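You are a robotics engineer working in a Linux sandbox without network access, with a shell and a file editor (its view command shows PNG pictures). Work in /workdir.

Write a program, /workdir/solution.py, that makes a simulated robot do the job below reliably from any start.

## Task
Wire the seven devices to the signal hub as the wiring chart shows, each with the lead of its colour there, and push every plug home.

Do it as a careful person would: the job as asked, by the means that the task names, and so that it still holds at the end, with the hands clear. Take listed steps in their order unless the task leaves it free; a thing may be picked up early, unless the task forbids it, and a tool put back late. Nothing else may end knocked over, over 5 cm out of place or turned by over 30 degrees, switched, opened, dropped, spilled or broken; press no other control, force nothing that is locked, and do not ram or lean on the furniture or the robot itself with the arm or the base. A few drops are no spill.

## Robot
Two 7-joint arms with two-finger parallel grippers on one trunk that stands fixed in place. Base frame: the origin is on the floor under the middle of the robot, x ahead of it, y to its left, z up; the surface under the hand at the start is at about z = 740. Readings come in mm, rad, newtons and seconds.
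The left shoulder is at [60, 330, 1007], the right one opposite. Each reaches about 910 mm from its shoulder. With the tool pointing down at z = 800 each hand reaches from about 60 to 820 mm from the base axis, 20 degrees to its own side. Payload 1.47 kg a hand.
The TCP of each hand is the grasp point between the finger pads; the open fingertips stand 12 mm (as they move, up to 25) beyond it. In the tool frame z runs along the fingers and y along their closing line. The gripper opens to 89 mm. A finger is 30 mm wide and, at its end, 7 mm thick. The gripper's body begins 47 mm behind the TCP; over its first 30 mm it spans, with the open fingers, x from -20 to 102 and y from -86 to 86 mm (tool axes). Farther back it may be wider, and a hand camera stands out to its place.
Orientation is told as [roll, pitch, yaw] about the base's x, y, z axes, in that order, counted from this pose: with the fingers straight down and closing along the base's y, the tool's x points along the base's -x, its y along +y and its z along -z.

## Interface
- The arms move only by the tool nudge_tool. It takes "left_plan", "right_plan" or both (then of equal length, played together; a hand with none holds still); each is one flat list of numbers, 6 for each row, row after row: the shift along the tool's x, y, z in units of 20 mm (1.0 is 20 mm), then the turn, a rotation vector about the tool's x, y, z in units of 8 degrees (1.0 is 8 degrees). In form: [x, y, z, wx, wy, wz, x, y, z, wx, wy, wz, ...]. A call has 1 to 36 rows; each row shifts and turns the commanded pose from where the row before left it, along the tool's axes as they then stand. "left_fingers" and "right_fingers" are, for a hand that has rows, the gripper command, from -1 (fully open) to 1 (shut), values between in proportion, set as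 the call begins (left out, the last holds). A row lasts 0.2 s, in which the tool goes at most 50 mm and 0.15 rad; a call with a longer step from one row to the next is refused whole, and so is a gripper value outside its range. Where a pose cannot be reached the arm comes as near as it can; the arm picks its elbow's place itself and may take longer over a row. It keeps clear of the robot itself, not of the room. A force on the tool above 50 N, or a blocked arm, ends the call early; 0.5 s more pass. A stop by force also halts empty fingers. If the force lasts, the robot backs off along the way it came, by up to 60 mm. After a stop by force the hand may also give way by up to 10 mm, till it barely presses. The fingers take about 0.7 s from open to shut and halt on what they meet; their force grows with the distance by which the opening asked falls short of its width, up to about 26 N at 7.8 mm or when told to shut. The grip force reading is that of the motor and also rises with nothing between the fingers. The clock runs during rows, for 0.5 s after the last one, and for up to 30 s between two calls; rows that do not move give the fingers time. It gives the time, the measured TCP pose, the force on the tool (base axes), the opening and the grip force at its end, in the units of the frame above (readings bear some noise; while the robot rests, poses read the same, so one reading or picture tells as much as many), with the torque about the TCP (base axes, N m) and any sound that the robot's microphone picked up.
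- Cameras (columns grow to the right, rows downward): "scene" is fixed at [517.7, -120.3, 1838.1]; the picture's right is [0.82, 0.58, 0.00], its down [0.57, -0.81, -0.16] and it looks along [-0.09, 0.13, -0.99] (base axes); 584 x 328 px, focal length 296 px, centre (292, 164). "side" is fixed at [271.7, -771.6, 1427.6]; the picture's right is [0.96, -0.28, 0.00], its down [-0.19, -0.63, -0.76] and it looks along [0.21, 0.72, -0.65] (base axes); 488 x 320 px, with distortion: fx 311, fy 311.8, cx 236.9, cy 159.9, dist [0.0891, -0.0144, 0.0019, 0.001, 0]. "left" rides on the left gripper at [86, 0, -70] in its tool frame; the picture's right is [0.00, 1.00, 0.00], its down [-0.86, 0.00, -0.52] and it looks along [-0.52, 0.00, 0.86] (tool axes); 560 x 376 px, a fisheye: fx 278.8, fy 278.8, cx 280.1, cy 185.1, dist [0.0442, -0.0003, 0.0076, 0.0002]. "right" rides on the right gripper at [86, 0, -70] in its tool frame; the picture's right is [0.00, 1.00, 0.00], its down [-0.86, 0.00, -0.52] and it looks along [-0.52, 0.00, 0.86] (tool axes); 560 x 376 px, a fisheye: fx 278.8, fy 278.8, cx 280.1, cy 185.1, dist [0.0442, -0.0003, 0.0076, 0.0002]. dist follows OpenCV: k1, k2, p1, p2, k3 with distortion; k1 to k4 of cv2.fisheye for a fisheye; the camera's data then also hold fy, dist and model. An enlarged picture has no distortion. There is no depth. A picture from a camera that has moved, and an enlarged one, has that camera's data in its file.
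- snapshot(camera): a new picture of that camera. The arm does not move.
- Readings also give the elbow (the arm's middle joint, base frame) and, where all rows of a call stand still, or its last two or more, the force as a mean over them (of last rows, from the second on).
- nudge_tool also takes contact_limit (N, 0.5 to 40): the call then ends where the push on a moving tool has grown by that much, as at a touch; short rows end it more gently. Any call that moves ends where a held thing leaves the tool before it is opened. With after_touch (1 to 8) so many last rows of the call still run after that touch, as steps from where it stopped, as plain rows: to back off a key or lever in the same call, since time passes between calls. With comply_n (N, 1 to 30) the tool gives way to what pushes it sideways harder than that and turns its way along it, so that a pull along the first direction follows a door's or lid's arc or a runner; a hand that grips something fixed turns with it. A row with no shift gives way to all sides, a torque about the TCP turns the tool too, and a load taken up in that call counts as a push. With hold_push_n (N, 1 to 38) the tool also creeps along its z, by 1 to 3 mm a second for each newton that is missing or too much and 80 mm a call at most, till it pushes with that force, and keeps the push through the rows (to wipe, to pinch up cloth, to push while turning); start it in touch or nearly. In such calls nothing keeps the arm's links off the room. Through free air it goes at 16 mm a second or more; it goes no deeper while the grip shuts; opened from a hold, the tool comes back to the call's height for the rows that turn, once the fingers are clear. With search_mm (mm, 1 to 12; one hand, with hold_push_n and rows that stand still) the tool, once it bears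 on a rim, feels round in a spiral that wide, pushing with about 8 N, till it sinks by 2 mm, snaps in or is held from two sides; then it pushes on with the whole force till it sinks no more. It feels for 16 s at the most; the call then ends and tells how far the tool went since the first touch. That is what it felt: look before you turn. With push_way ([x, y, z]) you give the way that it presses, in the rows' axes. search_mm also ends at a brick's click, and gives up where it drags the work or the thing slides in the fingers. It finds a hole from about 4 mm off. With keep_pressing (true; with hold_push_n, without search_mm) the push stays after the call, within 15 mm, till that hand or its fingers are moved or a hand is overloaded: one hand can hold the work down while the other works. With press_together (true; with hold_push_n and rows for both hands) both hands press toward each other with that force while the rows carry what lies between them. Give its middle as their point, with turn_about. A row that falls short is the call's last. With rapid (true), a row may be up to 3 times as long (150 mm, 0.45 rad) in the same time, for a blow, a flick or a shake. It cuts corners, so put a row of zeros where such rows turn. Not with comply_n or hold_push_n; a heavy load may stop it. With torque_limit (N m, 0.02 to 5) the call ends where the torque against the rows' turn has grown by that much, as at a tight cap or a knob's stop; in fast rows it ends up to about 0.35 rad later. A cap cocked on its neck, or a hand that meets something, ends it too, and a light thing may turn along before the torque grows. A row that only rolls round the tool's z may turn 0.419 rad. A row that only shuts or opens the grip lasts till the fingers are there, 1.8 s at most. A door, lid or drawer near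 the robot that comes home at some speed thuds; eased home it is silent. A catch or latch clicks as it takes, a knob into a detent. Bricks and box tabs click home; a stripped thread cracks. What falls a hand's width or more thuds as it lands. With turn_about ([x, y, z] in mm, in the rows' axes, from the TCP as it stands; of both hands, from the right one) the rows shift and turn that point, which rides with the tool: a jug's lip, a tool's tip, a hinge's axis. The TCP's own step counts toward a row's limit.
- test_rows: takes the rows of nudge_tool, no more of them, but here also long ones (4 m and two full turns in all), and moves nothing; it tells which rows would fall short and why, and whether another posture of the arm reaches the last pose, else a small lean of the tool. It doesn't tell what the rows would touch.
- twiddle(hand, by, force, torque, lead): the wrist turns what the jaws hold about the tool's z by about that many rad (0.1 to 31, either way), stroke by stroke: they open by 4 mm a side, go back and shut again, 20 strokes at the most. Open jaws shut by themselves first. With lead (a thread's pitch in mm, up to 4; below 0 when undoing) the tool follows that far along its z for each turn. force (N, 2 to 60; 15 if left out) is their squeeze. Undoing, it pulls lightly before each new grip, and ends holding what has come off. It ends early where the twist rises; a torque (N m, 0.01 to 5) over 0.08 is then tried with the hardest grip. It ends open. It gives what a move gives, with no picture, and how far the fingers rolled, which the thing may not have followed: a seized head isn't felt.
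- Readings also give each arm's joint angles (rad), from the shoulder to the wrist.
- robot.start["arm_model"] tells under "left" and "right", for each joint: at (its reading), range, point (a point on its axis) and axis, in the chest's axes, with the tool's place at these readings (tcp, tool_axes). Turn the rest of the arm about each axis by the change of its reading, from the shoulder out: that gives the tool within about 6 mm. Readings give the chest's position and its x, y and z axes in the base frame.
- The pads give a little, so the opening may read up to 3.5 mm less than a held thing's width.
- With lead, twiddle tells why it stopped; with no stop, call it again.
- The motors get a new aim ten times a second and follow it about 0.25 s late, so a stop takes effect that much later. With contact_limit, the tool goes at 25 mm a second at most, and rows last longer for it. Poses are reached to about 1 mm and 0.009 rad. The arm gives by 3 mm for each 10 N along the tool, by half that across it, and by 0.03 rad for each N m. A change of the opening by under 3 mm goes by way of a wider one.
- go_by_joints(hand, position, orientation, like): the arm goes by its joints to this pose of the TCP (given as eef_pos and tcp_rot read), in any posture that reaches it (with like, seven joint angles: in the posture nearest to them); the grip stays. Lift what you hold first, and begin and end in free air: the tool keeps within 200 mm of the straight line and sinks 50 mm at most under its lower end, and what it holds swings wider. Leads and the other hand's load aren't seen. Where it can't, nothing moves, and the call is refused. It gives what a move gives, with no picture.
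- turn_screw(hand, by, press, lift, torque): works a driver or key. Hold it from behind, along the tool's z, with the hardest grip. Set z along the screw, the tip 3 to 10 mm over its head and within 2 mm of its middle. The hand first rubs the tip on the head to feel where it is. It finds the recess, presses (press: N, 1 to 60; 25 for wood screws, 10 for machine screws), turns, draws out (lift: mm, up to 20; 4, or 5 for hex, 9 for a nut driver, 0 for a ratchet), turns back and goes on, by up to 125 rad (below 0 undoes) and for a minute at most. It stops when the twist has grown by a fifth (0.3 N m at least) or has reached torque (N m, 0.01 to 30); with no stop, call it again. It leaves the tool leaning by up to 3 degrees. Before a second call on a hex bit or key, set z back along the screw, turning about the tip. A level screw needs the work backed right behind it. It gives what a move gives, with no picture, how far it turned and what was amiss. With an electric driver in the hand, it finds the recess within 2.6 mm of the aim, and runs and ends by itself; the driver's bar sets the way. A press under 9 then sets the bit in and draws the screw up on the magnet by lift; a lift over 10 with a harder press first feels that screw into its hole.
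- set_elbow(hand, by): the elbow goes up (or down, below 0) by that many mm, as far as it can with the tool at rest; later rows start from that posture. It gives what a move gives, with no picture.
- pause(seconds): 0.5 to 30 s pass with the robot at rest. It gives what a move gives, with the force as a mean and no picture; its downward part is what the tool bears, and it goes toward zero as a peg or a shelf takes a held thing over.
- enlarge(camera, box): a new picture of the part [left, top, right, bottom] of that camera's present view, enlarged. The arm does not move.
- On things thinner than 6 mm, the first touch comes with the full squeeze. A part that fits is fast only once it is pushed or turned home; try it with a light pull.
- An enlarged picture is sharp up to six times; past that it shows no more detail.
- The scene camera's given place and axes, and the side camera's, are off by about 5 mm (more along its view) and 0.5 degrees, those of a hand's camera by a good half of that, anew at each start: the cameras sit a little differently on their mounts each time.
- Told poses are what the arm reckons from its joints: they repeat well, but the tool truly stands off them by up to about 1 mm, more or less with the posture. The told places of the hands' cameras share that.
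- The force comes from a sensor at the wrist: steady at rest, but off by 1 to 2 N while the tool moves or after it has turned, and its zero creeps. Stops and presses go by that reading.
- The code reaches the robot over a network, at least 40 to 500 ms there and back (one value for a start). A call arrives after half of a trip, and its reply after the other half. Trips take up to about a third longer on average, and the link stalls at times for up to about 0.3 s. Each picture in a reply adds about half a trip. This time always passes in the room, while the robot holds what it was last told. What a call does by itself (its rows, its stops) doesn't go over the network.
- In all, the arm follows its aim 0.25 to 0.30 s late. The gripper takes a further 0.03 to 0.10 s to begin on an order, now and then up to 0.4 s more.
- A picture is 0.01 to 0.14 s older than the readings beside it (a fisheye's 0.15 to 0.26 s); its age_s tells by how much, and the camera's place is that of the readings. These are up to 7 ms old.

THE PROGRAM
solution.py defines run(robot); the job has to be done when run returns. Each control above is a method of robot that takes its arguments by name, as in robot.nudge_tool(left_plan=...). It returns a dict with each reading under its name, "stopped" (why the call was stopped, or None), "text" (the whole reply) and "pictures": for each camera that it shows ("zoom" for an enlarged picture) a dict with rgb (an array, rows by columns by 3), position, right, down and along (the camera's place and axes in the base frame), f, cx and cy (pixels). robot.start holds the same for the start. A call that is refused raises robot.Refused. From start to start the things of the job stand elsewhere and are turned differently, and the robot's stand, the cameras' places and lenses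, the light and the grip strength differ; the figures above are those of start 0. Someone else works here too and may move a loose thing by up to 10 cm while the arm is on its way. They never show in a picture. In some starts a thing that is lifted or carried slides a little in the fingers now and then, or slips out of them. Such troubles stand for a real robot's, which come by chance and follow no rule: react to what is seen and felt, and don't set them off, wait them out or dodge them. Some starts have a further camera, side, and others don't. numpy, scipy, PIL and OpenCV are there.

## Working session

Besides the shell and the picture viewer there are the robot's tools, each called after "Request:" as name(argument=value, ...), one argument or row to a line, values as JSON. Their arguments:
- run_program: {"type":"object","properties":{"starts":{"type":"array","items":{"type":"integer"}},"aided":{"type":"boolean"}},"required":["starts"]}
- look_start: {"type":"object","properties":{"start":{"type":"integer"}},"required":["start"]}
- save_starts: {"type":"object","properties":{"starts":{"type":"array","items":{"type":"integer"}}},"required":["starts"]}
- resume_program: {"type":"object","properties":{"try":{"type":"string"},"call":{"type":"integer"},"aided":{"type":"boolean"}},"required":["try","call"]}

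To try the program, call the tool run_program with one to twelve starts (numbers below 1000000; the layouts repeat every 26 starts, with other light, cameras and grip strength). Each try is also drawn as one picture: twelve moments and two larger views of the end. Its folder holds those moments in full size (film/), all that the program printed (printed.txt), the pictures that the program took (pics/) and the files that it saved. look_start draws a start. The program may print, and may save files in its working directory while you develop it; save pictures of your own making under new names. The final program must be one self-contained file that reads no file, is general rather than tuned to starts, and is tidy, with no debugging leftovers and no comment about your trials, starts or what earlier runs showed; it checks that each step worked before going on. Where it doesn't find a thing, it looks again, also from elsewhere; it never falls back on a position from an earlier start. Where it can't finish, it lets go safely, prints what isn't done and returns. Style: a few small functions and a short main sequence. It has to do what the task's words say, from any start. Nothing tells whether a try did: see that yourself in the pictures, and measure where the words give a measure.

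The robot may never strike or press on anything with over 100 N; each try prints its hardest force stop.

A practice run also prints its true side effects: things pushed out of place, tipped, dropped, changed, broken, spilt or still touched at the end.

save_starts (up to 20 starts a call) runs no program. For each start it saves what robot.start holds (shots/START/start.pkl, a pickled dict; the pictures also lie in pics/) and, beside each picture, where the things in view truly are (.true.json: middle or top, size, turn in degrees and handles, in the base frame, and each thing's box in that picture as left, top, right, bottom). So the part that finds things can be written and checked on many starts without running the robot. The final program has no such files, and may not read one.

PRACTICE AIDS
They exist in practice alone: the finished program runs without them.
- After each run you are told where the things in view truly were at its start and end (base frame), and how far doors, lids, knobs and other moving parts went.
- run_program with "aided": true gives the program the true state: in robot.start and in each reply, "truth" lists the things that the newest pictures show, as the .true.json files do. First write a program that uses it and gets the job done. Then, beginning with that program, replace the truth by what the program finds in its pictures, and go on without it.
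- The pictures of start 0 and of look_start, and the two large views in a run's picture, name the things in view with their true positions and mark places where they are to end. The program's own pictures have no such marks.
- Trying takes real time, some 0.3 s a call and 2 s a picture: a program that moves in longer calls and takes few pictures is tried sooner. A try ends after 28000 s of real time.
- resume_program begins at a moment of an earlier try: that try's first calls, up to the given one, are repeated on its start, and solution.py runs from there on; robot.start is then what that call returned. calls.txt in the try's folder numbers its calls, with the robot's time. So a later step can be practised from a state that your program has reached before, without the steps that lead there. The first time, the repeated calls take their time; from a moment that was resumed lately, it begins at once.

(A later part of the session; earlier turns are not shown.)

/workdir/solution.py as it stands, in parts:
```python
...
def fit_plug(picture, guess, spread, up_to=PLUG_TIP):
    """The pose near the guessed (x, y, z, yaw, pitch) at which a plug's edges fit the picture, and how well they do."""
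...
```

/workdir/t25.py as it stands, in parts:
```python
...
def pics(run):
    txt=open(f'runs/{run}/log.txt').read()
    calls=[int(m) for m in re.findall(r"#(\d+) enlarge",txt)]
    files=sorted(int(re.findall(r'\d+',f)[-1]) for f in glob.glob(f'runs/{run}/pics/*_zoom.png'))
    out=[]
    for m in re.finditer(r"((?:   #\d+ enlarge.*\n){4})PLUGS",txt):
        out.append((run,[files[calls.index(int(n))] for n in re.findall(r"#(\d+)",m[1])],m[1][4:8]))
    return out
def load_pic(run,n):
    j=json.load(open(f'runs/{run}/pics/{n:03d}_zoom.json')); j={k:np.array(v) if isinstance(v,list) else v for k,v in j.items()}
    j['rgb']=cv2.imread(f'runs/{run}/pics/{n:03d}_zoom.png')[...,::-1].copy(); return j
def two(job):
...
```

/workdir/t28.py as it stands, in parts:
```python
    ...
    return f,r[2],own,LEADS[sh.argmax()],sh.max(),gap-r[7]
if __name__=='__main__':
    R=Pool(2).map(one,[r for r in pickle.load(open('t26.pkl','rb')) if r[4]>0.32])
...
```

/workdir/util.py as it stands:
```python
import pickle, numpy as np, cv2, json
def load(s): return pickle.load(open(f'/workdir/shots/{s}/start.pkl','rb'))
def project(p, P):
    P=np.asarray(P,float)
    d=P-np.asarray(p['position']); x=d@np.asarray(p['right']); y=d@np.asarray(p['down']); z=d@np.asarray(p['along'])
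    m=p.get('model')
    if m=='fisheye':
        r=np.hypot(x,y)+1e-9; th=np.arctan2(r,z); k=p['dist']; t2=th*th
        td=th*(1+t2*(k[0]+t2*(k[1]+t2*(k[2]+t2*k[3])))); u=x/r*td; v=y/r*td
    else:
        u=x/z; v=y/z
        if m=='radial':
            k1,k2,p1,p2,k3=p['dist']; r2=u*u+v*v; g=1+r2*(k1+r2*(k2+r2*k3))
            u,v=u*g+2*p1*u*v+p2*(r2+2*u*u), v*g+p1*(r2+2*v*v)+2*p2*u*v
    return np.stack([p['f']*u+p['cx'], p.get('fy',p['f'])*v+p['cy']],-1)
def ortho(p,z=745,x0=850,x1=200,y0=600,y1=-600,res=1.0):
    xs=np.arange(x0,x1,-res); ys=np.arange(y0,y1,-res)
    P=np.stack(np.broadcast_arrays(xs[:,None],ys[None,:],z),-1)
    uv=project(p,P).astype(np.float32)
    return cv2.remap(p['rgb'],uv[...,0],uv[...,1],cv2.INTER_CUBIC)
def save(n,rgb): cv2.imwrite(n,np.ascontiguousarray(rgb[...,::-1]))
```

```bash
cd /workdir; cat > finalsheet.py <<'EOF'
import sys,glob,re,json,cv2,numpy as np
from util import save
def load(run,n):
    j=json.load(open(f'runs/{run}/pics/{n:03d}_zoom.json')); j={k:np.array(v) if isinstance(v,list) else v for k,v in j.items()}
    j['rgb']=cv2.imread(f'runs/{run}/pics/{n:03d}_zoom.png')[...,::-1].copy(); return j
def aimpt(p):
    h,w=p['rgb'].shape[:2]
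    r=p['along']+p['right']*(w/2-p['cx'])/p['f']+p['down']*(h/2-p['cy'])/p['f']
    return p['position']+r*(773-p['position'][2])/r[2]
def last(run):
    ns=sorted(int(re.findall(r'\d+',f)[-1]) for f in glob.glob(f'runs/{run}/pics/*_zoom.png'))[-18:]
    P=[load(run,n) for n in ns]
    out=[]
    for p in P[::-1]:
        if 960<p['position'][2]<1000 and all(abs(aimpt(p)[1]-aimpt(q)[1])>15 for q in out): out.append(p)
        if len(out)==14: break
    return sorted(out,key=lambda p:-aimpt(p)[1])
if __name__=='__main__':
    rows=[]
    for run in sys.argv[2:]:
        L=last(run); print(run,len(L),L[0]['rgb'].shape)
        ims=[cv2.resize(p['rgb'][60:440,160:400],(120,190),interpolation=cv2.INTER_AREA) for p in L]
        ims+=[ims[0]*0]*(14-len(ims)); row=np.hstack(ims); cv2.putText(row,run[-7:],(3,14),0,0.5,(255,0,255),1); rows.append(row)
    save(sys.argv[1],np.vstack(rows))
EOF
python3 finalsheet.py view/a.png 028_start5{2,3,4,5,6,7}; python3 finalsheet.py view/b.png 028_start5{8,9} 028_start6{0,1,2,3}
```

```text
028_start52 14 (560, 560, 3)
028_start53 14 (560, 560, 3)
028_start54 14 (560, 560, 3)
028_start55 14 (560, 560, 3)
028_start56 14 (560, 560, 3)
028_start57 14 (560, 560, 3)
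028_start58 14 (560, 560, 3)
028_start59 14 (560, 560, 3)
028_start60 14 (560, 560, 3)
028_start61 14 (560, 560, 3)
028_start62 14 (560, 560, 3)
028_start63 14 (560, 560, 3)
```

View /workdir/view/a.png

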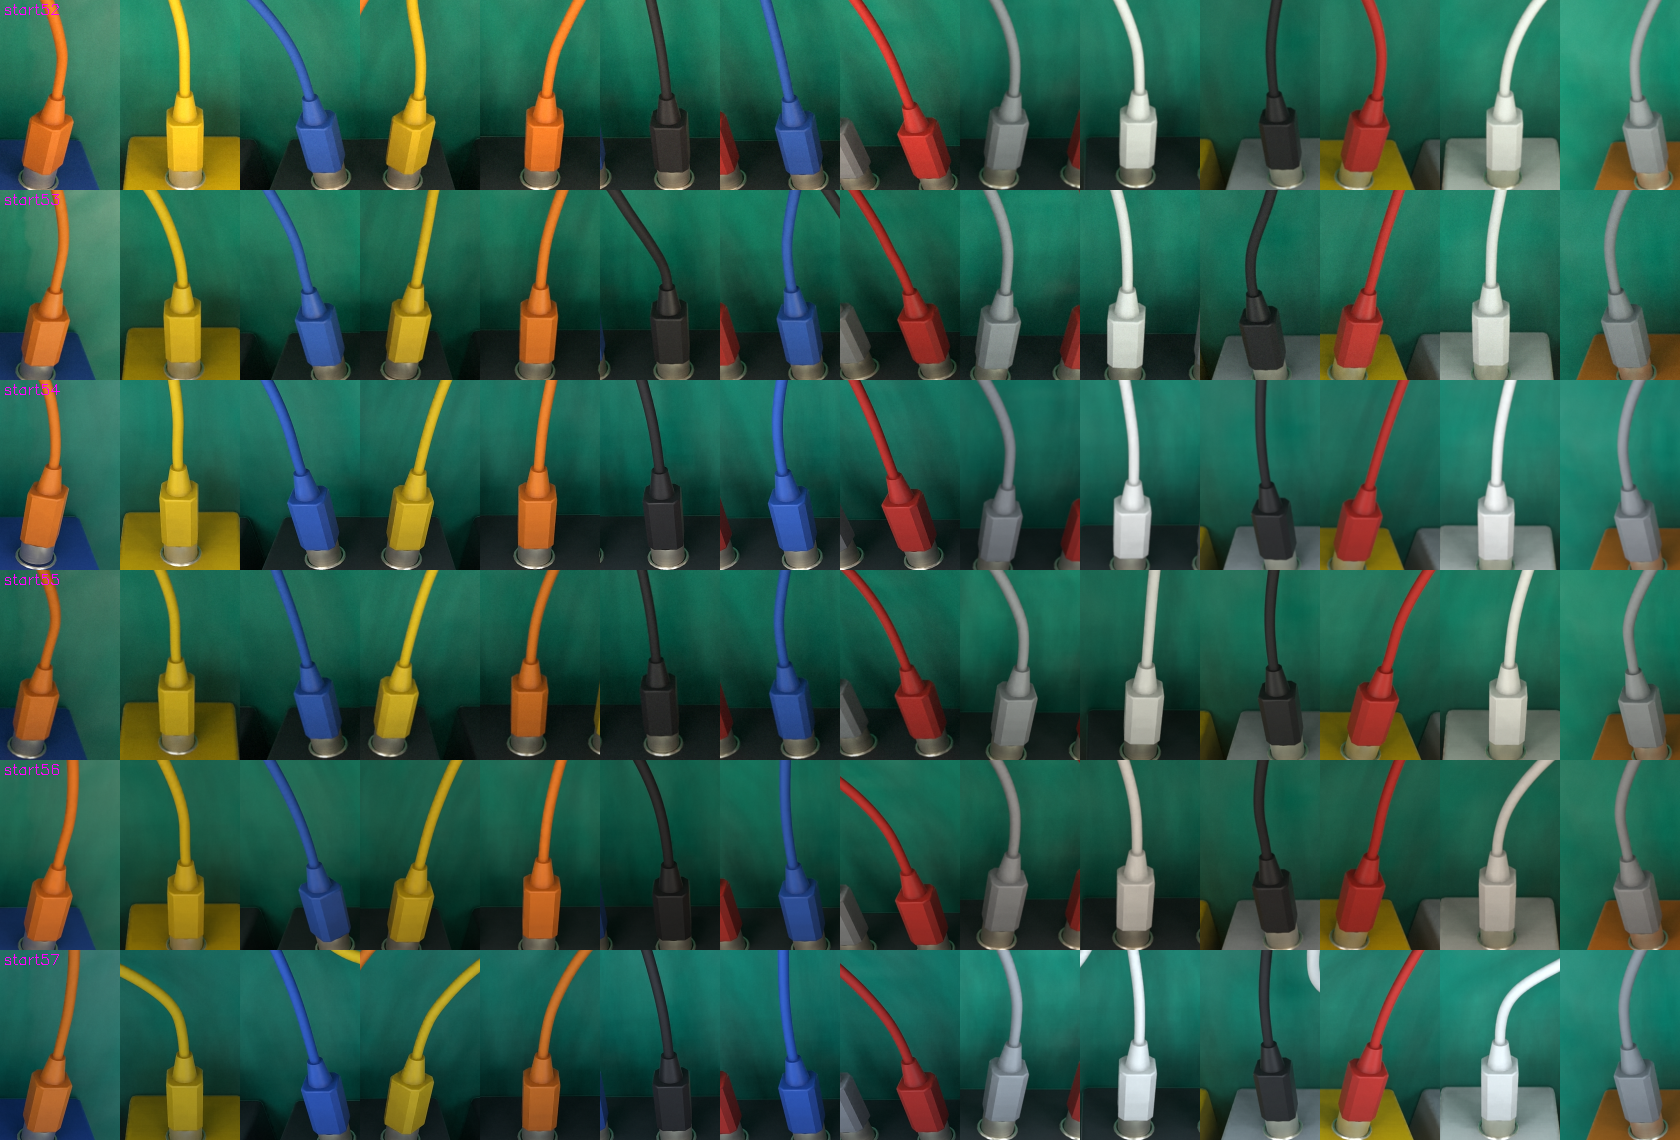

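View /workdir/view/b.png

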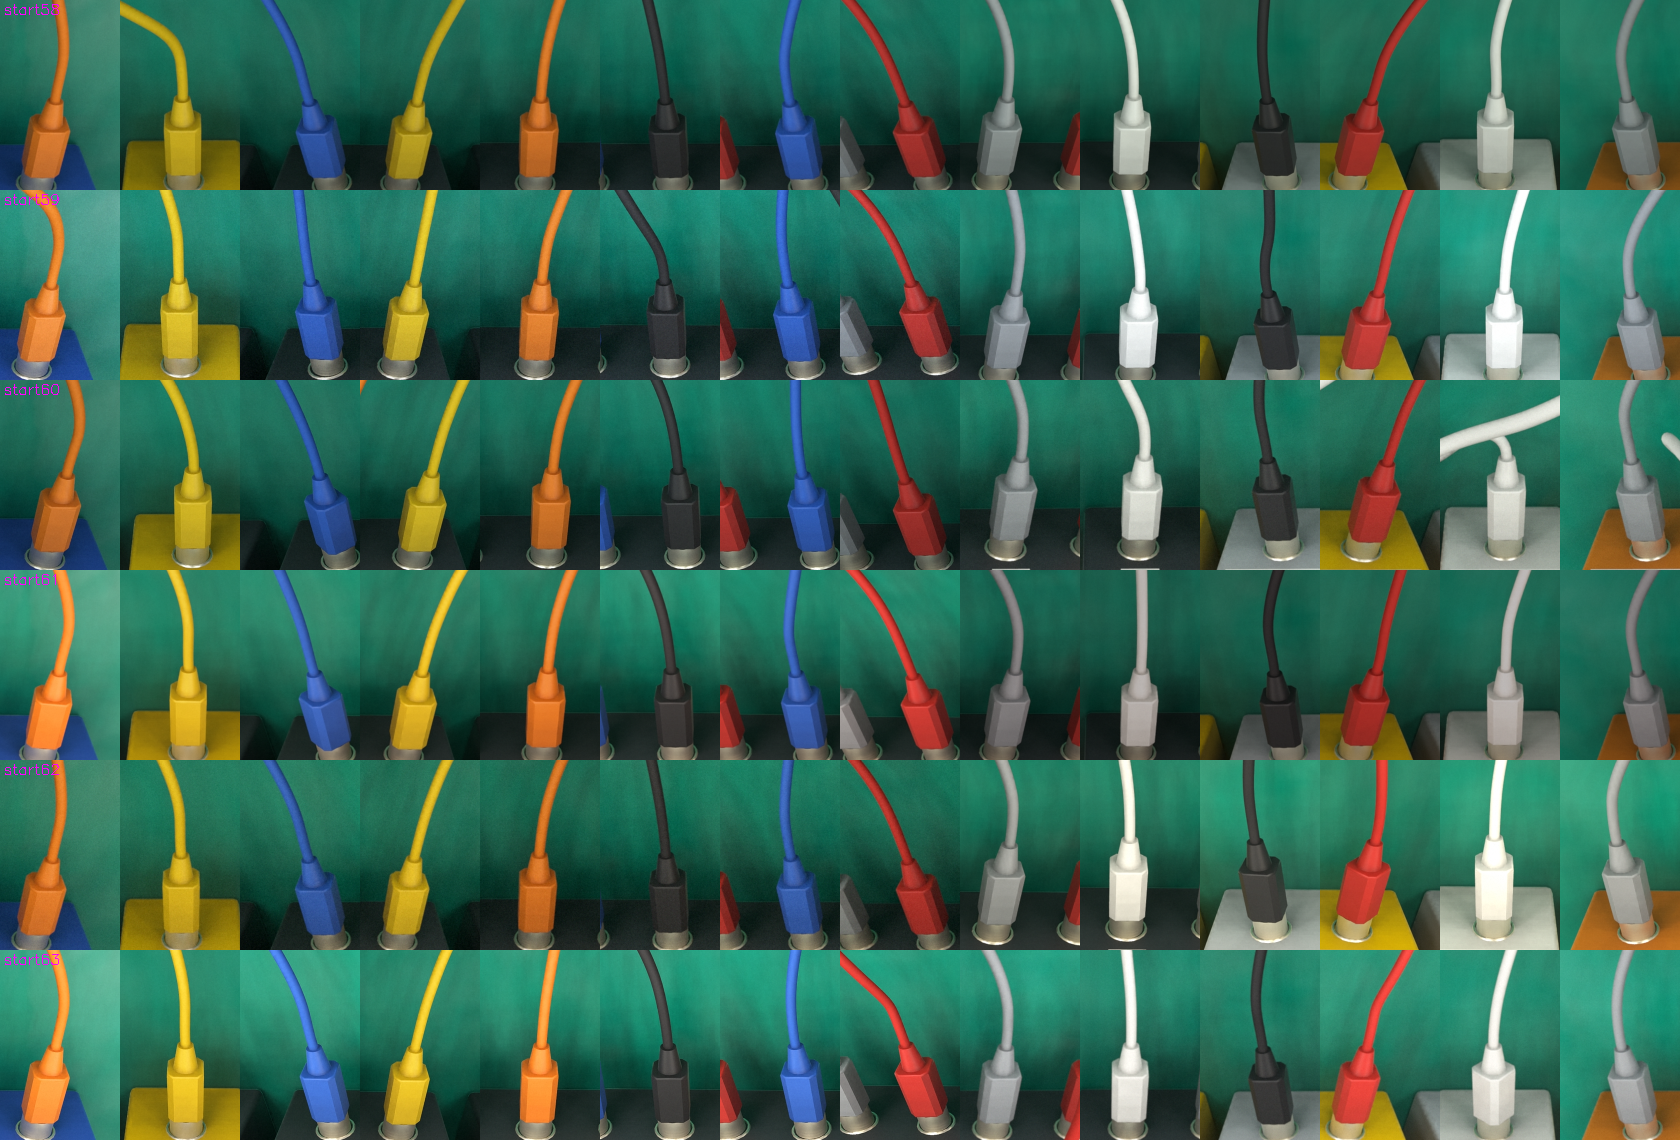

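```bash
cd /workdir; sed -i 's/\[60:440,160:400\],(120,190)/[340:520,195:365],(120,127)/' finalsheet.py; python3 finalsheet.py view/a.png 028_start5{2,3,4,5,6,7,8,9} 028_start6{0,1,2,3} >/dev/null
python3 - <<'EOF'
import numpy as np,cv2
from finalsheet import *
rows=[]
for run in ['028_start54','028_start59','028_start55']:
    L=last(run)
    rows.append(np.hstack([cv2.resize(L[k]['rgb'][300:540,170:390],None,fx=1.8,fy=1.8,interpolation=cv2.INTER_CUBIC) for k in (0,1,2,3)]))
save('view/b.png',np.vstack(rows))
EOF
```

```text
(no output)
```

View /workdir/view/a.png

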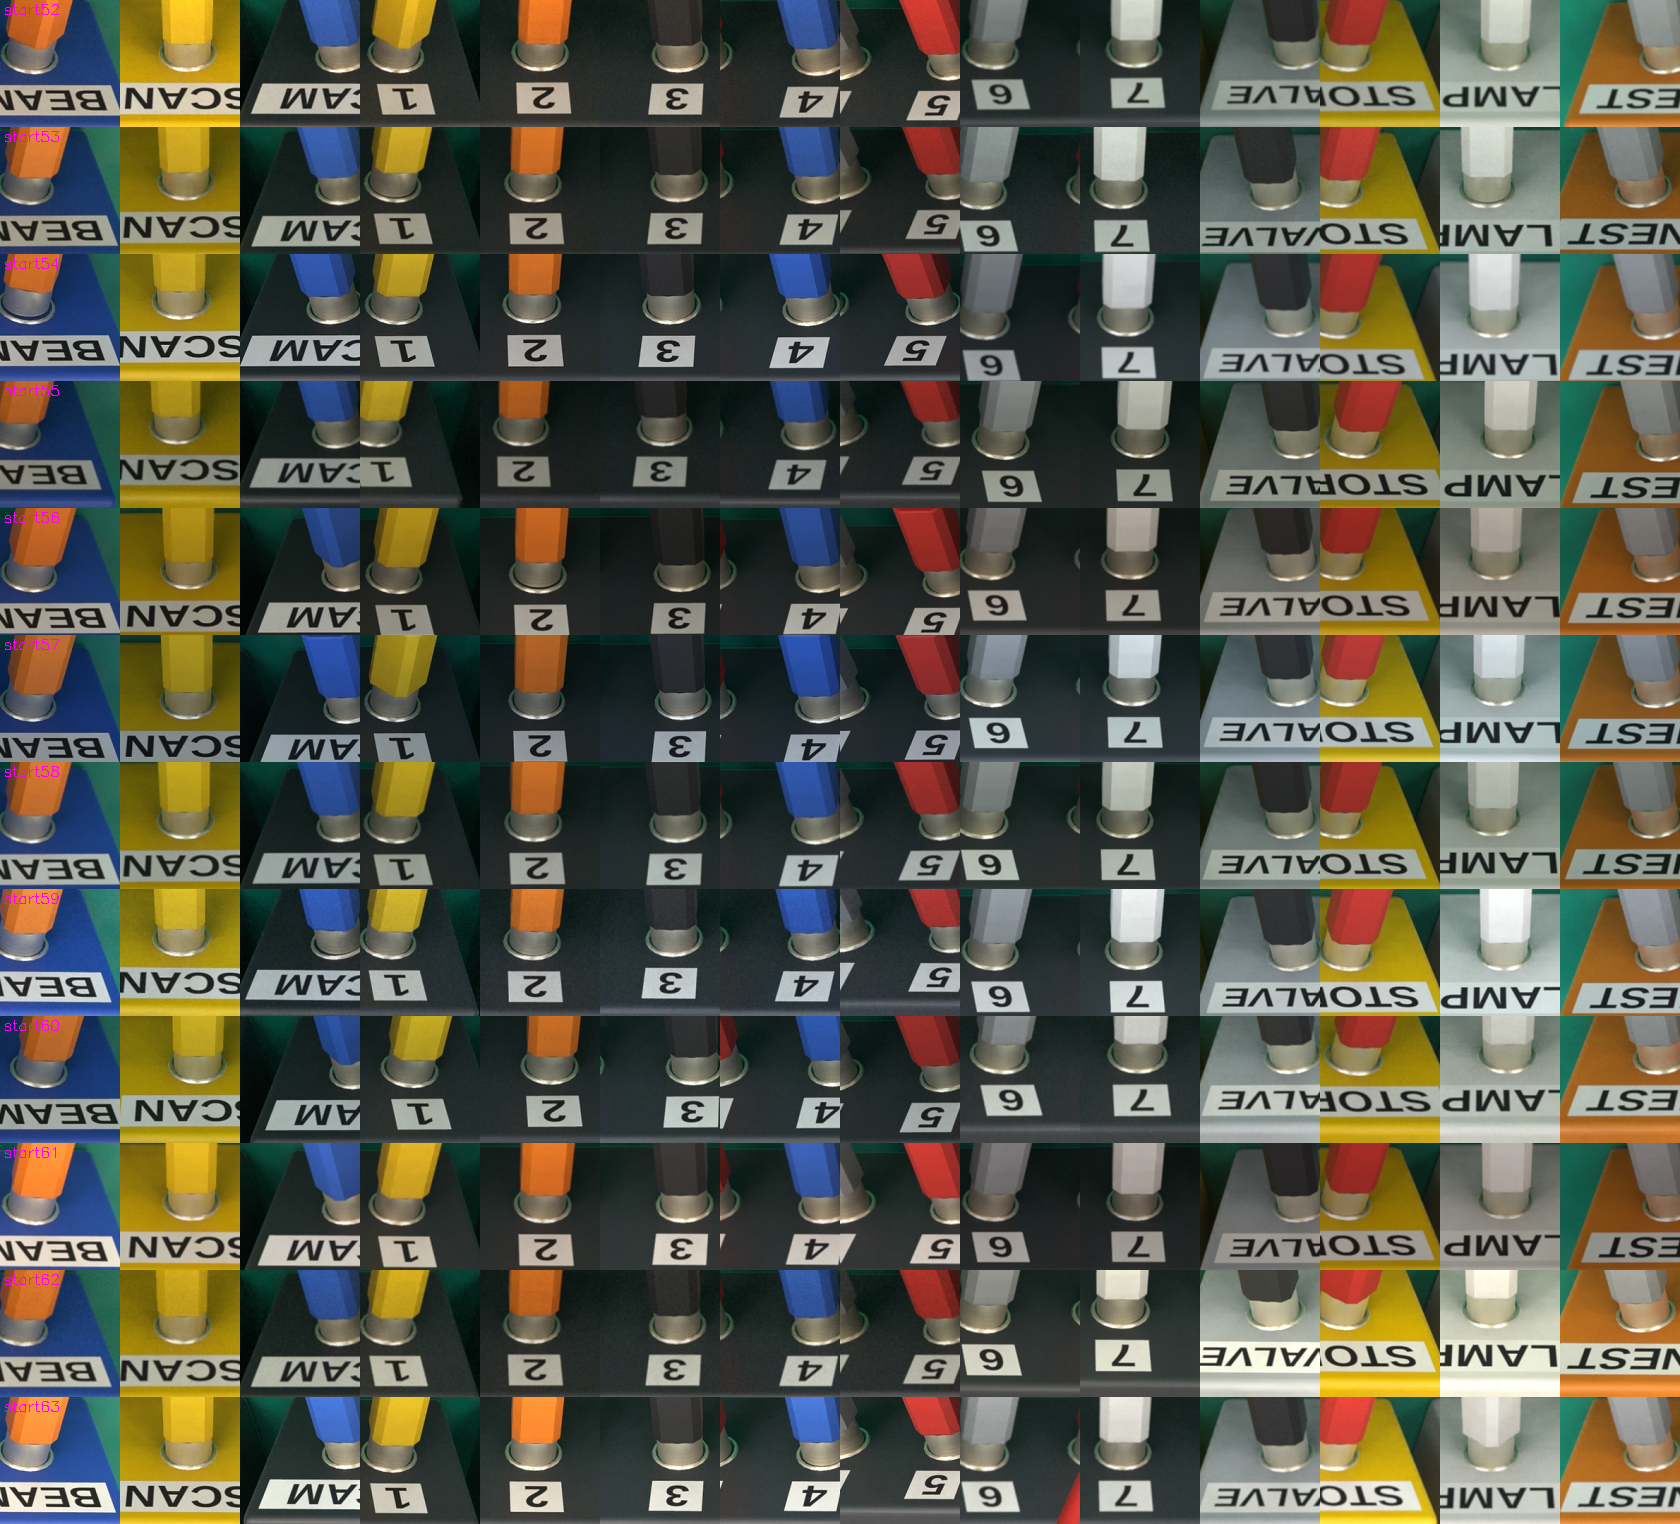

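View /workdir/view/b.png

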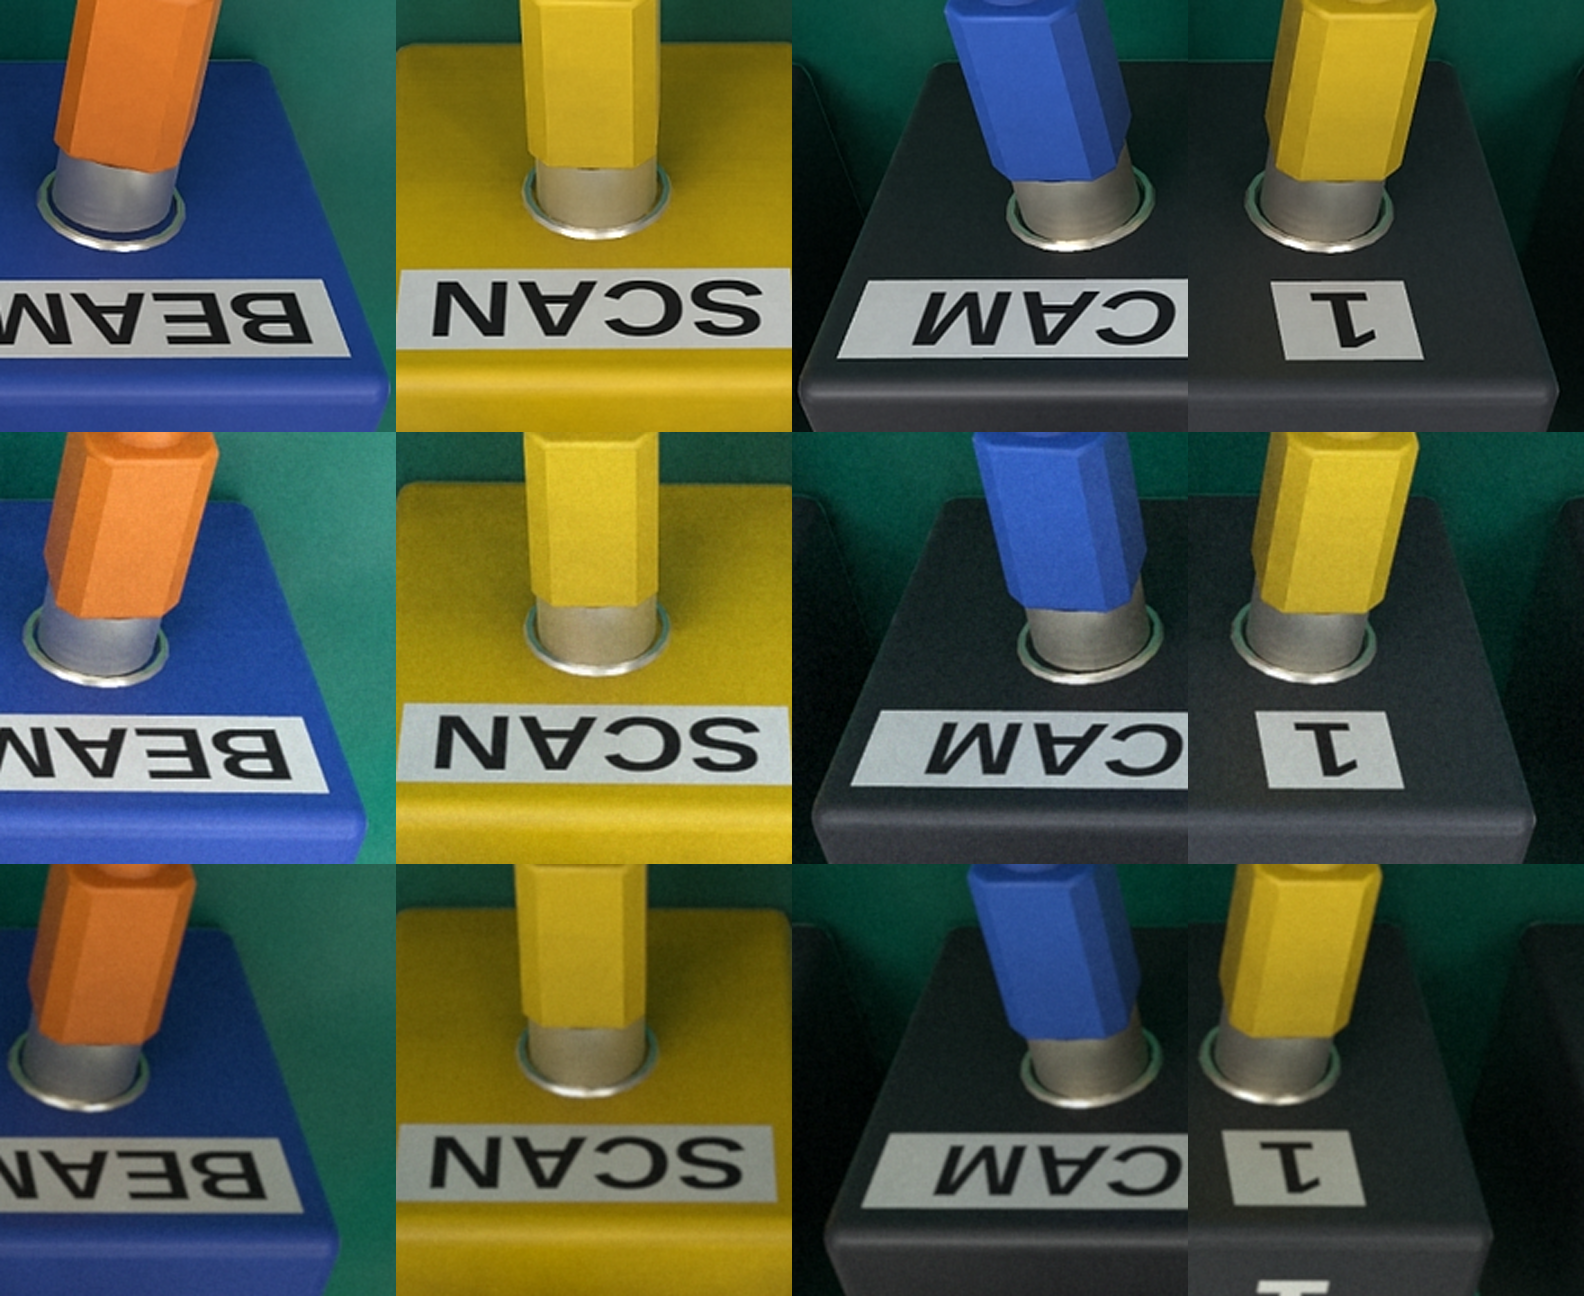

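```bash
cd /workdir; tail -60 runs/028_start54/calls.txt | cut -c1-200; cat runs/028_start54/printed.txt; cat homestat.py | head -50
```

```text
340 649.8 s nudge_tool
341 649.9 s enlarge
342 652.6 s nudge_tool
343 655.0 s nudge_tool
344 656.5 s nudge_tool
345 658.3 s nudge_tool
346 660.3 s nudge_tool
347 662.3 s nudge_tool
348 662.4 s enlarge
349 664.9 s nudge_tool
350 667.0 s nudge_tool
351 669.5 s nudge_tool
352 670.7 s nudge_tool
353 672.1 s nudge_tool
354 674.7 s nudge_tool
355 674.8 s enlarge
356 675.8 s enlarge
357 676.7 s enlarge
358 677.7 s enlarge
359 678.6 s enlarge
360 679.6 s enlarge
361 680.5 s enlarge
362 683.5 s nudge_tool
363 683.6 s enlarge
364 684.7 s enlarge
365 685.6 s enlarge
366 686.6 s enlarge
367 687.4 s enlarge
368 688.4 s enlarge
369 689.4 s enlarge
370 690.4 s enlarge
371 694.2 s nudge_tool
372 694.3 s enlarge
373 696.4 s nudge_tool
374 698.9 s nudge_tool
375 700.1 s nudge_tool
376 701.7 s nudge_tool
377 704.7 s nudge_tool
378 706.3 s nudge_tool
379 707.8 s nudge_tool
380 711.2 s nudge_tool
381 711.3 s enlarge
382 712.4 s enlarge
383 713.3 s enlarge
384 714.0 s enlarge
385 714.7 s enlarge
386 715.4 s enlarge
387 716.3 s enlarge
388 719.2 s nudge_tool
389 719.3 s enlarge
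390 720.2 s enlarge
391 721.2 s enlarge
392 722.0 s enlarge
393 723.0 s enlarge
394 724.1 s enlarge
395 725.1 s enlarge
396 726.2 s enlarge
397 729.9 s nudge_tool
398 730.8 s go_by_joints
399 732.0 s go_by_joints
Looking again: the chart's entries do not match the labels
All seven leads are wired.
import sys, pickle, glob, numpy as np
exec(''.join(open(f).read() for f in sorted(glob.glob('/workdir/src/[a-e]_*.py'))))
from multiprocessing import Pool
def one(f):
    pic, pose, guess = pickle.load(open(f,'rb'))
    out=[]
    centre=guess[:3]+PLUG_COLLAR*X
    ring,_=maximise(lambda c: ring_contrast(pic,c,plugged=True),centre,[0.01,2.5,2.5],tries=600)
    for up,sp in ((PLUG_COLLAR,0.035),):
        p,fit=fit_plug(pic,guess,[3,1.5,0.5,0.02,sp],up)
        collar=at_height(pic,p[:3]+pose_axes(*p[3:])@(PLUG_COLLAR*X),ring[2])
        out+=[fit,ring[0]-collar[0]]
    return f,out
if __name__=='__main__':
    fs=[f for a in sys.argv[1:] for f in sorted(glob.glob(f'runs/{a}/home*.pkl'))]
    R=Pool(4).map(one,fs); A=np.array([r[1] for r in R]); np.set_printoptions(suppress=True,precision=2,linewidth=200)
    for k in (0,):
        s=A[:,k]>0.38; print(k,s.sum(),'fit',np.percentile(A[s,k],[0,5,50]),'empty',np.percentile(A[~s,k],[50,95,100]),'gap',np.percentile(A[s,k+1],[0,5,50,95,99]), A[s,k+1].std())
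    pickle.dump(R,open("homestat.pkl","wb"))
    for f,o in R:
        if o[0]>0.3 and (o[1]>-0.35 or o[1]<-1.5 or "025" in f): print(f,np.array(o))
```

View /workdir/runs/028_start54/film.png

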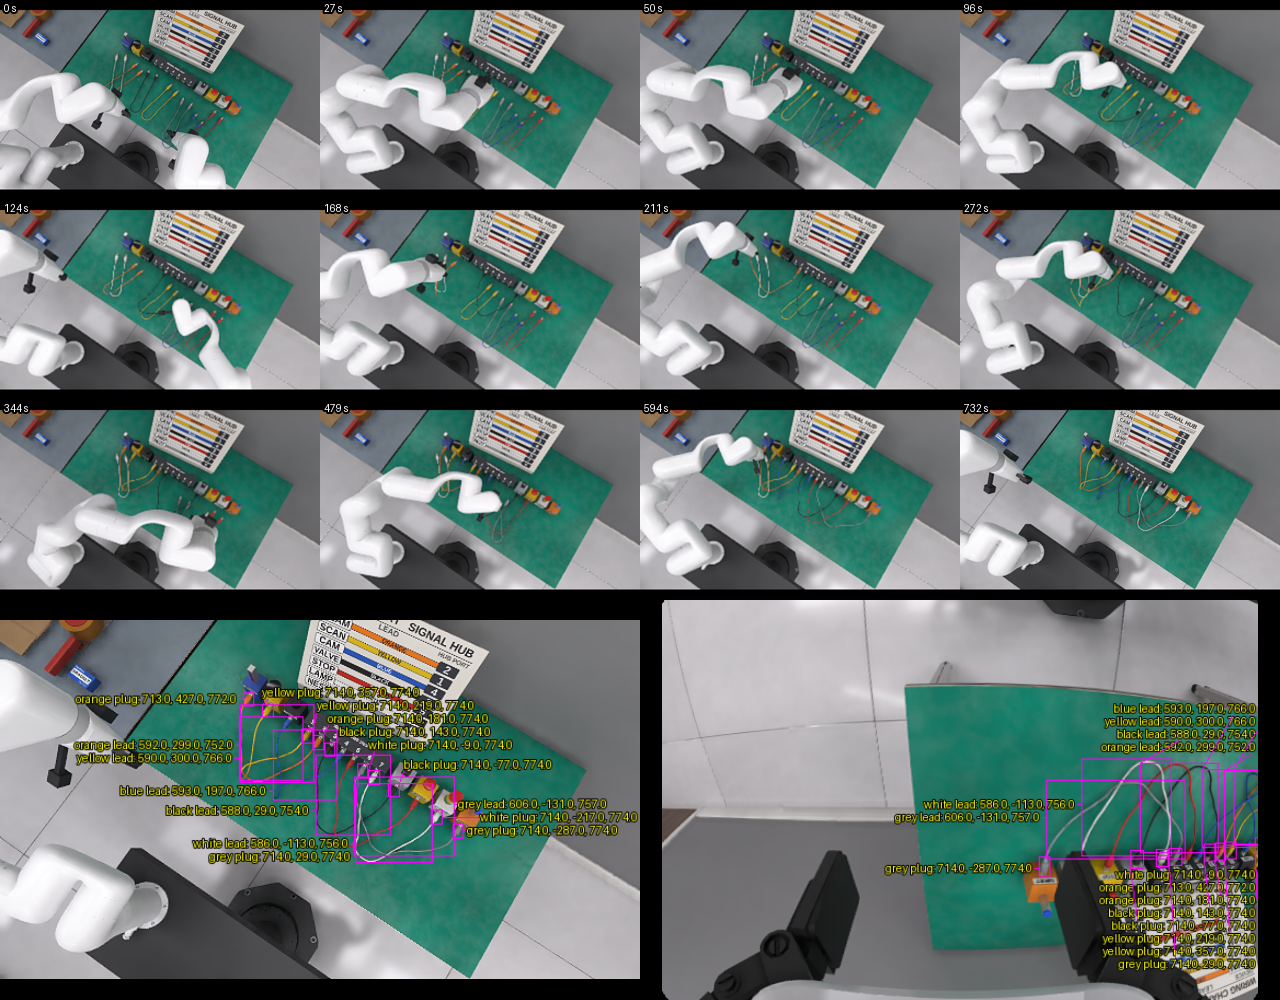

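```bash
cd /workdir; cat > t29.py <<'EOF'
import numpy as np,cv2,sys,glob,re
from finalsheet import *
import solution as S
from multiprocessing import Pool
def measure(a):
    run,k=a
    p=last(run)[k]
    ap=aimpt(p)
    best=None
    pose,fit=S.fit_plug(p,np.r_[ap[0]+10,ap[1],773,0,0],[4,3,0.5,0.02,0.035],up_to=S.PLUG_COLLAR)
    return run,k,pose,fit
if __name__=='__main__':
    run='028_start54'
    for n in list(range(355,362))+list(range(363,371))+[372]+list(range(381,388))+list(range(389,397)):
        p=load(run,n); print(n,p['position'],aimpt(p).round(0))
EOF
python3 t29.py
```

```text
355 [ 447.   302.8 1140.2] [517. 472. 773.]
356 [ 445.6 -166.4 1139.4] [ 515. -334.  773.]
357 [ 445.6 -166.4 1139.4] [517.   1. 773.]Traceback (most recent call last):
  File "/workdir/t29.py", line 15, in <module>
    p=load(run,n); print(n,p['position'],aimpt(p).round(0))
  File "/workdir/finalsheet.py", line 4, in load
    j=json.load(open(f'runs/{run}/pics/{n:03d}_zoom.json')); j={k:np.array(v) if isinstance(v,list) else v for k,v in j.items()}
                ~~~~^^^^^^^^^^^^^^^^^^^^^^^^^^^^^^^^^^^^^^
FileNotFoundError: [Errno 2] No such file or directory: 'runs/028_start54/pics/358_zoom.json'
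```

```bash
cd /workdir; python3 - <<'EOF'
from finalsheet import *
run='028_start54'
ns=sorted(int(re.findall(r'\d+',f)[-1]) for f in glob.glob(f'runs/{run}/pics/*_zoom.png'))[-36:]
for n in ns:
    p=load(run,n); print(n,p['position'],aimpt(p).round(0))
EOF
```

```text
382 [ 446.4  303.4 1140. ] [517. 470. 773.]
383 [ 445.6 -166.6 1139.7] [ 515. -334.  773.]
384 [ 445.6 -166.6 1139.7] [515.   1. 773.]
386 [402.9 -82.5 896.5] [ 495. -108.  773.]
394 [ 569.2 -218.6  845.3] [ 695. -218.  773.]
401 [570.  358.2 982.5] [697. 429. 773.]
402 [570.  358.2 982.5] [699. 354. 773.]
403 [570.  358.2 982.5] [696. 280. 773.]
404 [569.1 -26.7 980.4] [694.  70. 773.]
405 [569.1 -26.7 980.4] [694.  32. 773.]
406 [569.1 -26.7 980.4] [696.  -9. 773.]
407 [569.1 -26.7 980.4] [695. -82. 773.]
409 [569.3 163.9 980.3] [696. 220. 773.]
410 [569.3 164.1 980.3] [698. 179. 773.]
411 [569.3 164.1 980.3] [698. 138. 773.]
412 [569.3 164.1 980.3] [696.  98. 773.]
413 [569.3 164.1 980.3] [695.  62. 773.]
414 [ 568.  -221.5  980.5] [ 695. -144.  773.]
415 [ 568.  -221.5  980.5] [ 697. -218.  773.]
416 [ 568.  -221.5  980.5] [ 695. -293.  773.]
418 [594.7 424.3 922.3] [701. 425. 773.]
428 [570.1 358.7 982.3] [697. 429. 773.]
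429 [570.1 358.8 982.3] [699. 354. 773.]
430 [570.1 358.8 982.3] [697. 280. 773.]
431 [568.6 -26.1 980.8] [694.  71. 773.]
432 [568.6 -26.1 980.8] [694.  32. 773.]
433 [568.6 -26.1 980.8] [696.  -8. 773.]
434 [568.6 -26.1 980.8] [695. -81. 773.]
436 [570.2 163.3 981.9] [697. 220. 773.]
437 [570.  163.4 981.9] [698. 179. 773.]
438 [570.  163.4 981.9] [697. 138. 773.]
439 [570.  163.4 981.9] [697.  98. 773.]
440 [570.  163.4 981.9] [695.  62. 773.]
441 [ 569.1 -221.4  980.5] [ 694. -144.  773.]
442 [ 569.1 -221.4  980.5] [ 695. -218.  773.]
443 [ 569.1 -221.4  980.5] [ 694. -292.  773.]
```

```bash
cd /workdir; python3 - <<'EOF'
from finalsheet import *
import solution as S
run='028_start54'
ims=[]
for n in (401,418,428):
    p=load(run,n); ap=aimpt(p)
    pose,fit=S.fit_plug(p,np.r_[707,427,773,0,0],[3,1.5,0.5,0.02,0.035],up_to=S.PLUG_COLLAR)
    pose2,fit2=S.fit_plug(p,np.r_[707,427,773,0,0],[3,1.5,1.5,0.02,0.08],up_to=S.PLUG_COLLAR)
    print(n,pose.round(2),round(fit,2),pose2.round(2),round(fit2,2))
    ims.append(p['rgb'])
save('view/a.png',np.hstack(ims))
EOF
```

```text
401 [ 7.0820e+02  4.2453e+02  7.7331e+02 -1.0000e-02  1.0000e-01] 0.51 [ 7.0792e+02  4.2436e+02  7.7400e+02 -1.0000e-02  1.2000e-01] 0.55
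418 [7.0864e+02 4.2371e+02 7.7331e+02 0.0000e+00 1.2000e-01] 0.47 [7.0848e+02 4.2366e+02 7.7381e+02 1.0000e-02 1.4000e-01] 0.52
428 [ 7.0800e+02  4.2466e+02  7.7336e+02 -0.0000e+00  1.0000e-01] 0.53 [ 7.0808e+02  4.2458e+02  7.7352e+02 -1.0000e-02  1.3000e-01] 0.57
```

View /workdir/view/a.png

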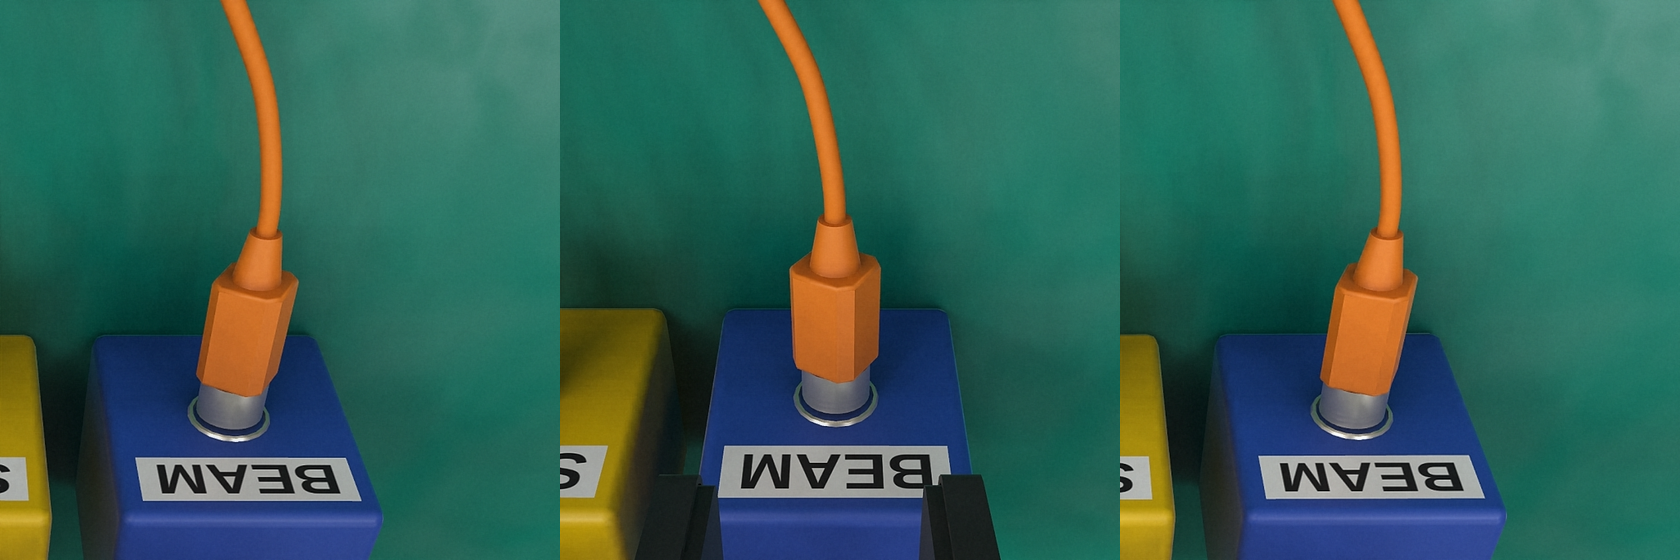

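```bash
cd /workdir; cat > t29.py <<'EOF'
import numpy as np,cv2,sys,glob,re,pickle
from finalsheet import *
import solution as S
from multiprocessing import Pool
def measure(run):
    out=[]
    for p in last(run):
        ap=aimpt(p)
        pose,fit=S.fit_plug(p,np.r_[ap[0]+11,ap[1],773,0,0],[4,4,0.5,0.02,0.035],up_to=S.PLUG_COLLAR)
        pose,fit=S.fit_plug(p,np.r_[pose[:2],773,0,0],[3,1.5,0.5,0.02,0.035],up_to=S.PLUG_COLLAR)
        out.append(np.r_[pose,fit])
    return np.array(out)
if __name__=='__main__':
    cv2.setNumThreads(1)
    runs=[r.split('/')[-1] for a in sys.argv[1:] for r in sorted(glob.glob(f'runs/{a}'))]
    np.set_printoptions(suppress=True,precision=3,linewidth=200)
    R=Pool(4).map(measure,runs)
    for r,a in zip(runs,R): print(r,'pitch',a[:,4]); 
    for r,a in zip(runs,R): print(r,'yaw',a[:,3]); 
    for r,a in zip(runs,R): print(r,'fit',a[:,5].round(2)); 
EOF
time OMP_NUM_THREADS=1 python3 t29.py '028*'; cat build.sh; ls src dev; grep -n "Bench\|def run" -n src/g_*.py
```

```text
028_start52 pitch [0.053 0.028 0.042 0.045 0.023 0.028 0.044 0.036 0.05  0.004 0.007 0.007 0.003 0.006]
028_start53 pitch [0.024 0.026 0.043 0.053 0.045 0.027 0.048 0.022 0.069 0.074 0.034 0.059 0.084 0.071]
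028_start54 pitch [0.109 0.039 0.055 0.063 0.058 0.072 0.071 0.07  0.029 0.049 0.046 0.025 0.004 0.023]
028_start55 pitch [ 0.033 -0.014  0.043  0.024 -0.008  0.004  0.004 -0.002  0.048  0.065  0.036  0.014  0.019  0.04 ]
028_start56 pitch [ 0.03   0.025  0.056  0.038  0.084  0.042  0.054  0.056  0.012  0.022  0.011  0.008  0.009 -0.002]
028_start57 pitch [0.04  0.032 0.04  0.058 0.044 0.059 0.048 0.053 0.027 0.031 0.033 0.015 0.011 0.018]
028_start58 pitch [ 0.057  0.018  0.048  0.038  0.031  0.044  0.046  0.049  0.026  0.038  0.021 -0.01   0.02   0.037]
028_start59 pitch [0.018 0.005 0.025 0.038 0.041 0.021 0.037 0.036 0.046 0.055 0.028 0.029 0.025 0.045]
028_start60 pitch [0.038 0.044 0.057 0.039 0.054 0.058 0.024 0.05  0.053 0.044 0.035 0.011 0.022 0.028]
028_start61 pitch [0.049 0.028 0.05  0.043 0.052 0.042 0.045 0.052 0.013 0.009 0.01  0.01  0.004 0.006]
028_start62 pitch [0.047 0.025 0.031 0.028 0.044 0.046 0.063 0.046 0.038 0.057 0.041 0.049 0.037 0.05 ]
028_start63 pitch [0.031 0.001 0.022 0.019 0.019 0.015 0.043 0.009 0.03  0.045 0.02  0.014 0.019 0.03 ]
028_start52 yaw [-0.007  0.     0.019 -0.014 -0.017  0.016  0.025  0.023  0.003  0.007 -0.016  0.021  0.01  -0.006]
028_start53 yaw [-0.011  0.015  0.025 -0.002 -0.011  0.013  0.006  0.013 -0.012  0.008  0.011 -0.017  0.001  0.016]
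028_start54 yaw [-0.005  0.005  0.029 -0.012 -0.002  0.019  0.022  0.032  0.005  0.01   0.003  0.006  0.002  0.008]
028_start55 yaw [ 0.     0.013  0.016 -0.009 -0.002  0.006 -0.009  0.005  0.008 -0.005  0.004 -0.016 -0.005  0.012]
028_start56 yaw [-0.008 -0.001  0.03  -0.008  0.007  0.018  0.021  0.027 -0.     0.004  0.014  0.001  0.01   0.008]
028_start57 yaw [-0.01  -0.     0.025 -0.014  0.003  0.02   0.019  0.023 -0.006 -0.     0.001 -0.007 -0.009  0.01 ]
028_start58 yaw [-0.009  0.003  0.027 -0.01  -0.004  0.025  0.023  0.021  0.    -0.003 -0.006 -0.016 -0.012  0.005]
028_start59 yaw [ 0.003  0.01  -0.025 -0.003 -0.016  0.007  0.004  0.015 -0.01  -0.005  0.014 -0.014 -0.007  0.014]
028_start60 yaw [-0.011  0.013  0.028 -0.011  0.002  0.017  0.012  0.025  0.013 -0.002  0.008 -0.021  0.002  0.001]
028_start61 yaw [-0.017 -0.007  0.023 -0.014  0.001  0.016  0.015  0.027  0.003  0.011  0.002 -0.002 -0.002  0.005]
028_start62 yaw [ 0.005  0.009  0.021 -0.013 -0.003  0.016  0.013  0.022 -0.014 -0.003 -0.005 -0.024 -0.01   0.003]
028_start63 yaw [-0.014 -0.001  0.011 -0.009 -0.009  0.008  0.001  0.03   0.003  0.008  0.006 -0.002 -0.001  0.01 ]
028_start52 fit [0.56 0.54 0.56 0.56 0.55 0.53 0.54 0.6  0.46 0.49 0.47 0.52 0.47 0.51]
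028_start53 fit [0.57 0.54 0.54 0.57 0.55 0.52 0.54 0.58 0.48 0.51 0.5  0.54 0.5  0.52]
028_start54 fit [0.54 0.53 0.53 0.53 0.54 0.51 0.5  0.56 0.5  0.51 0.49 0.54 0.5  0.52]
028_start55 fit [0.54 0.51 0.51 0.51 0.51 0.47 0.49 0.56 0.53 0.53 0.55 0.57 0.53 0.53]
028_start56 fit [0.57 0.54 0.54 0.55 0.55 0.51 0.53 0.57 0.5  0.52 0.52 0.55 0.51 0.53]
028_start57 fit [0.57 0.54 0.54 0.55 0.54 0.52 0.54 0.57 0.52 0.53 0.53 0.57 0.52 0.55]
028_start58 fit [0.55 0.54 0.52 0.55 0.53 0.51 0.52 0.57 0.5  0.51 0.54 0.56 0.49 0.54]
028_start59 fit [0.58 0.54 0.57 0.55 0.55 0.53 0.53 0.58 0.51 0.51 0.51 0.56 0.51 0.53]
028_start60 fit [0.57 0.53 0.54 0.56 0.54 0.52 0.53 0.57 0.52 0.52 0.53 0.55 0.51 0.52]
028_start61 fit [0.57 0.54 0.55 0.54 0.54 0.52 0.53 0.57 0.51 0.52 0.52 0.55 0.51 0.53]
028_start62 fit [0.54 0.52 0.53 0.55 0.53 0.5  0.52 0.57 0.52 0.53 0.51 0.57 0.51 0.55]
028_start63 fit [0.55 0.54 0.55 0.55 0.55 0.52 0.54 0.59 0.51 0.5  0.52 0.55 0.5  0.54]
#!/bin/bash
# ./build.sh            -> dev build with logging;  ./build.sh final -> clean;  ./build.sh dev/x.py -> dev build with that run()
cd /workdir
cat src/[a-g]_*.py > solution.py
if [ "$1" != final ]; then cat dev/log.py $1 >> solution.py; fi
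python3 -c "exec(open('solution.py').read().replace('open(\"log.txt\", \"a\")','None'))"
dev:
e1.py
e2.py
e3.py
e4.py
home.py
log.py
main1.py
mend.py
reach.py
survey.py
tug.py

src:
a_core.py
b_row.py
c_chart.py
d_leads.py
e_fit.py
f_work.py
g_main.py
21:def run(robot):
26:        wire_all(Bench(hands, sockets))
real	1m38.207s
user	3m8.619s
sys	0m4.106s
```

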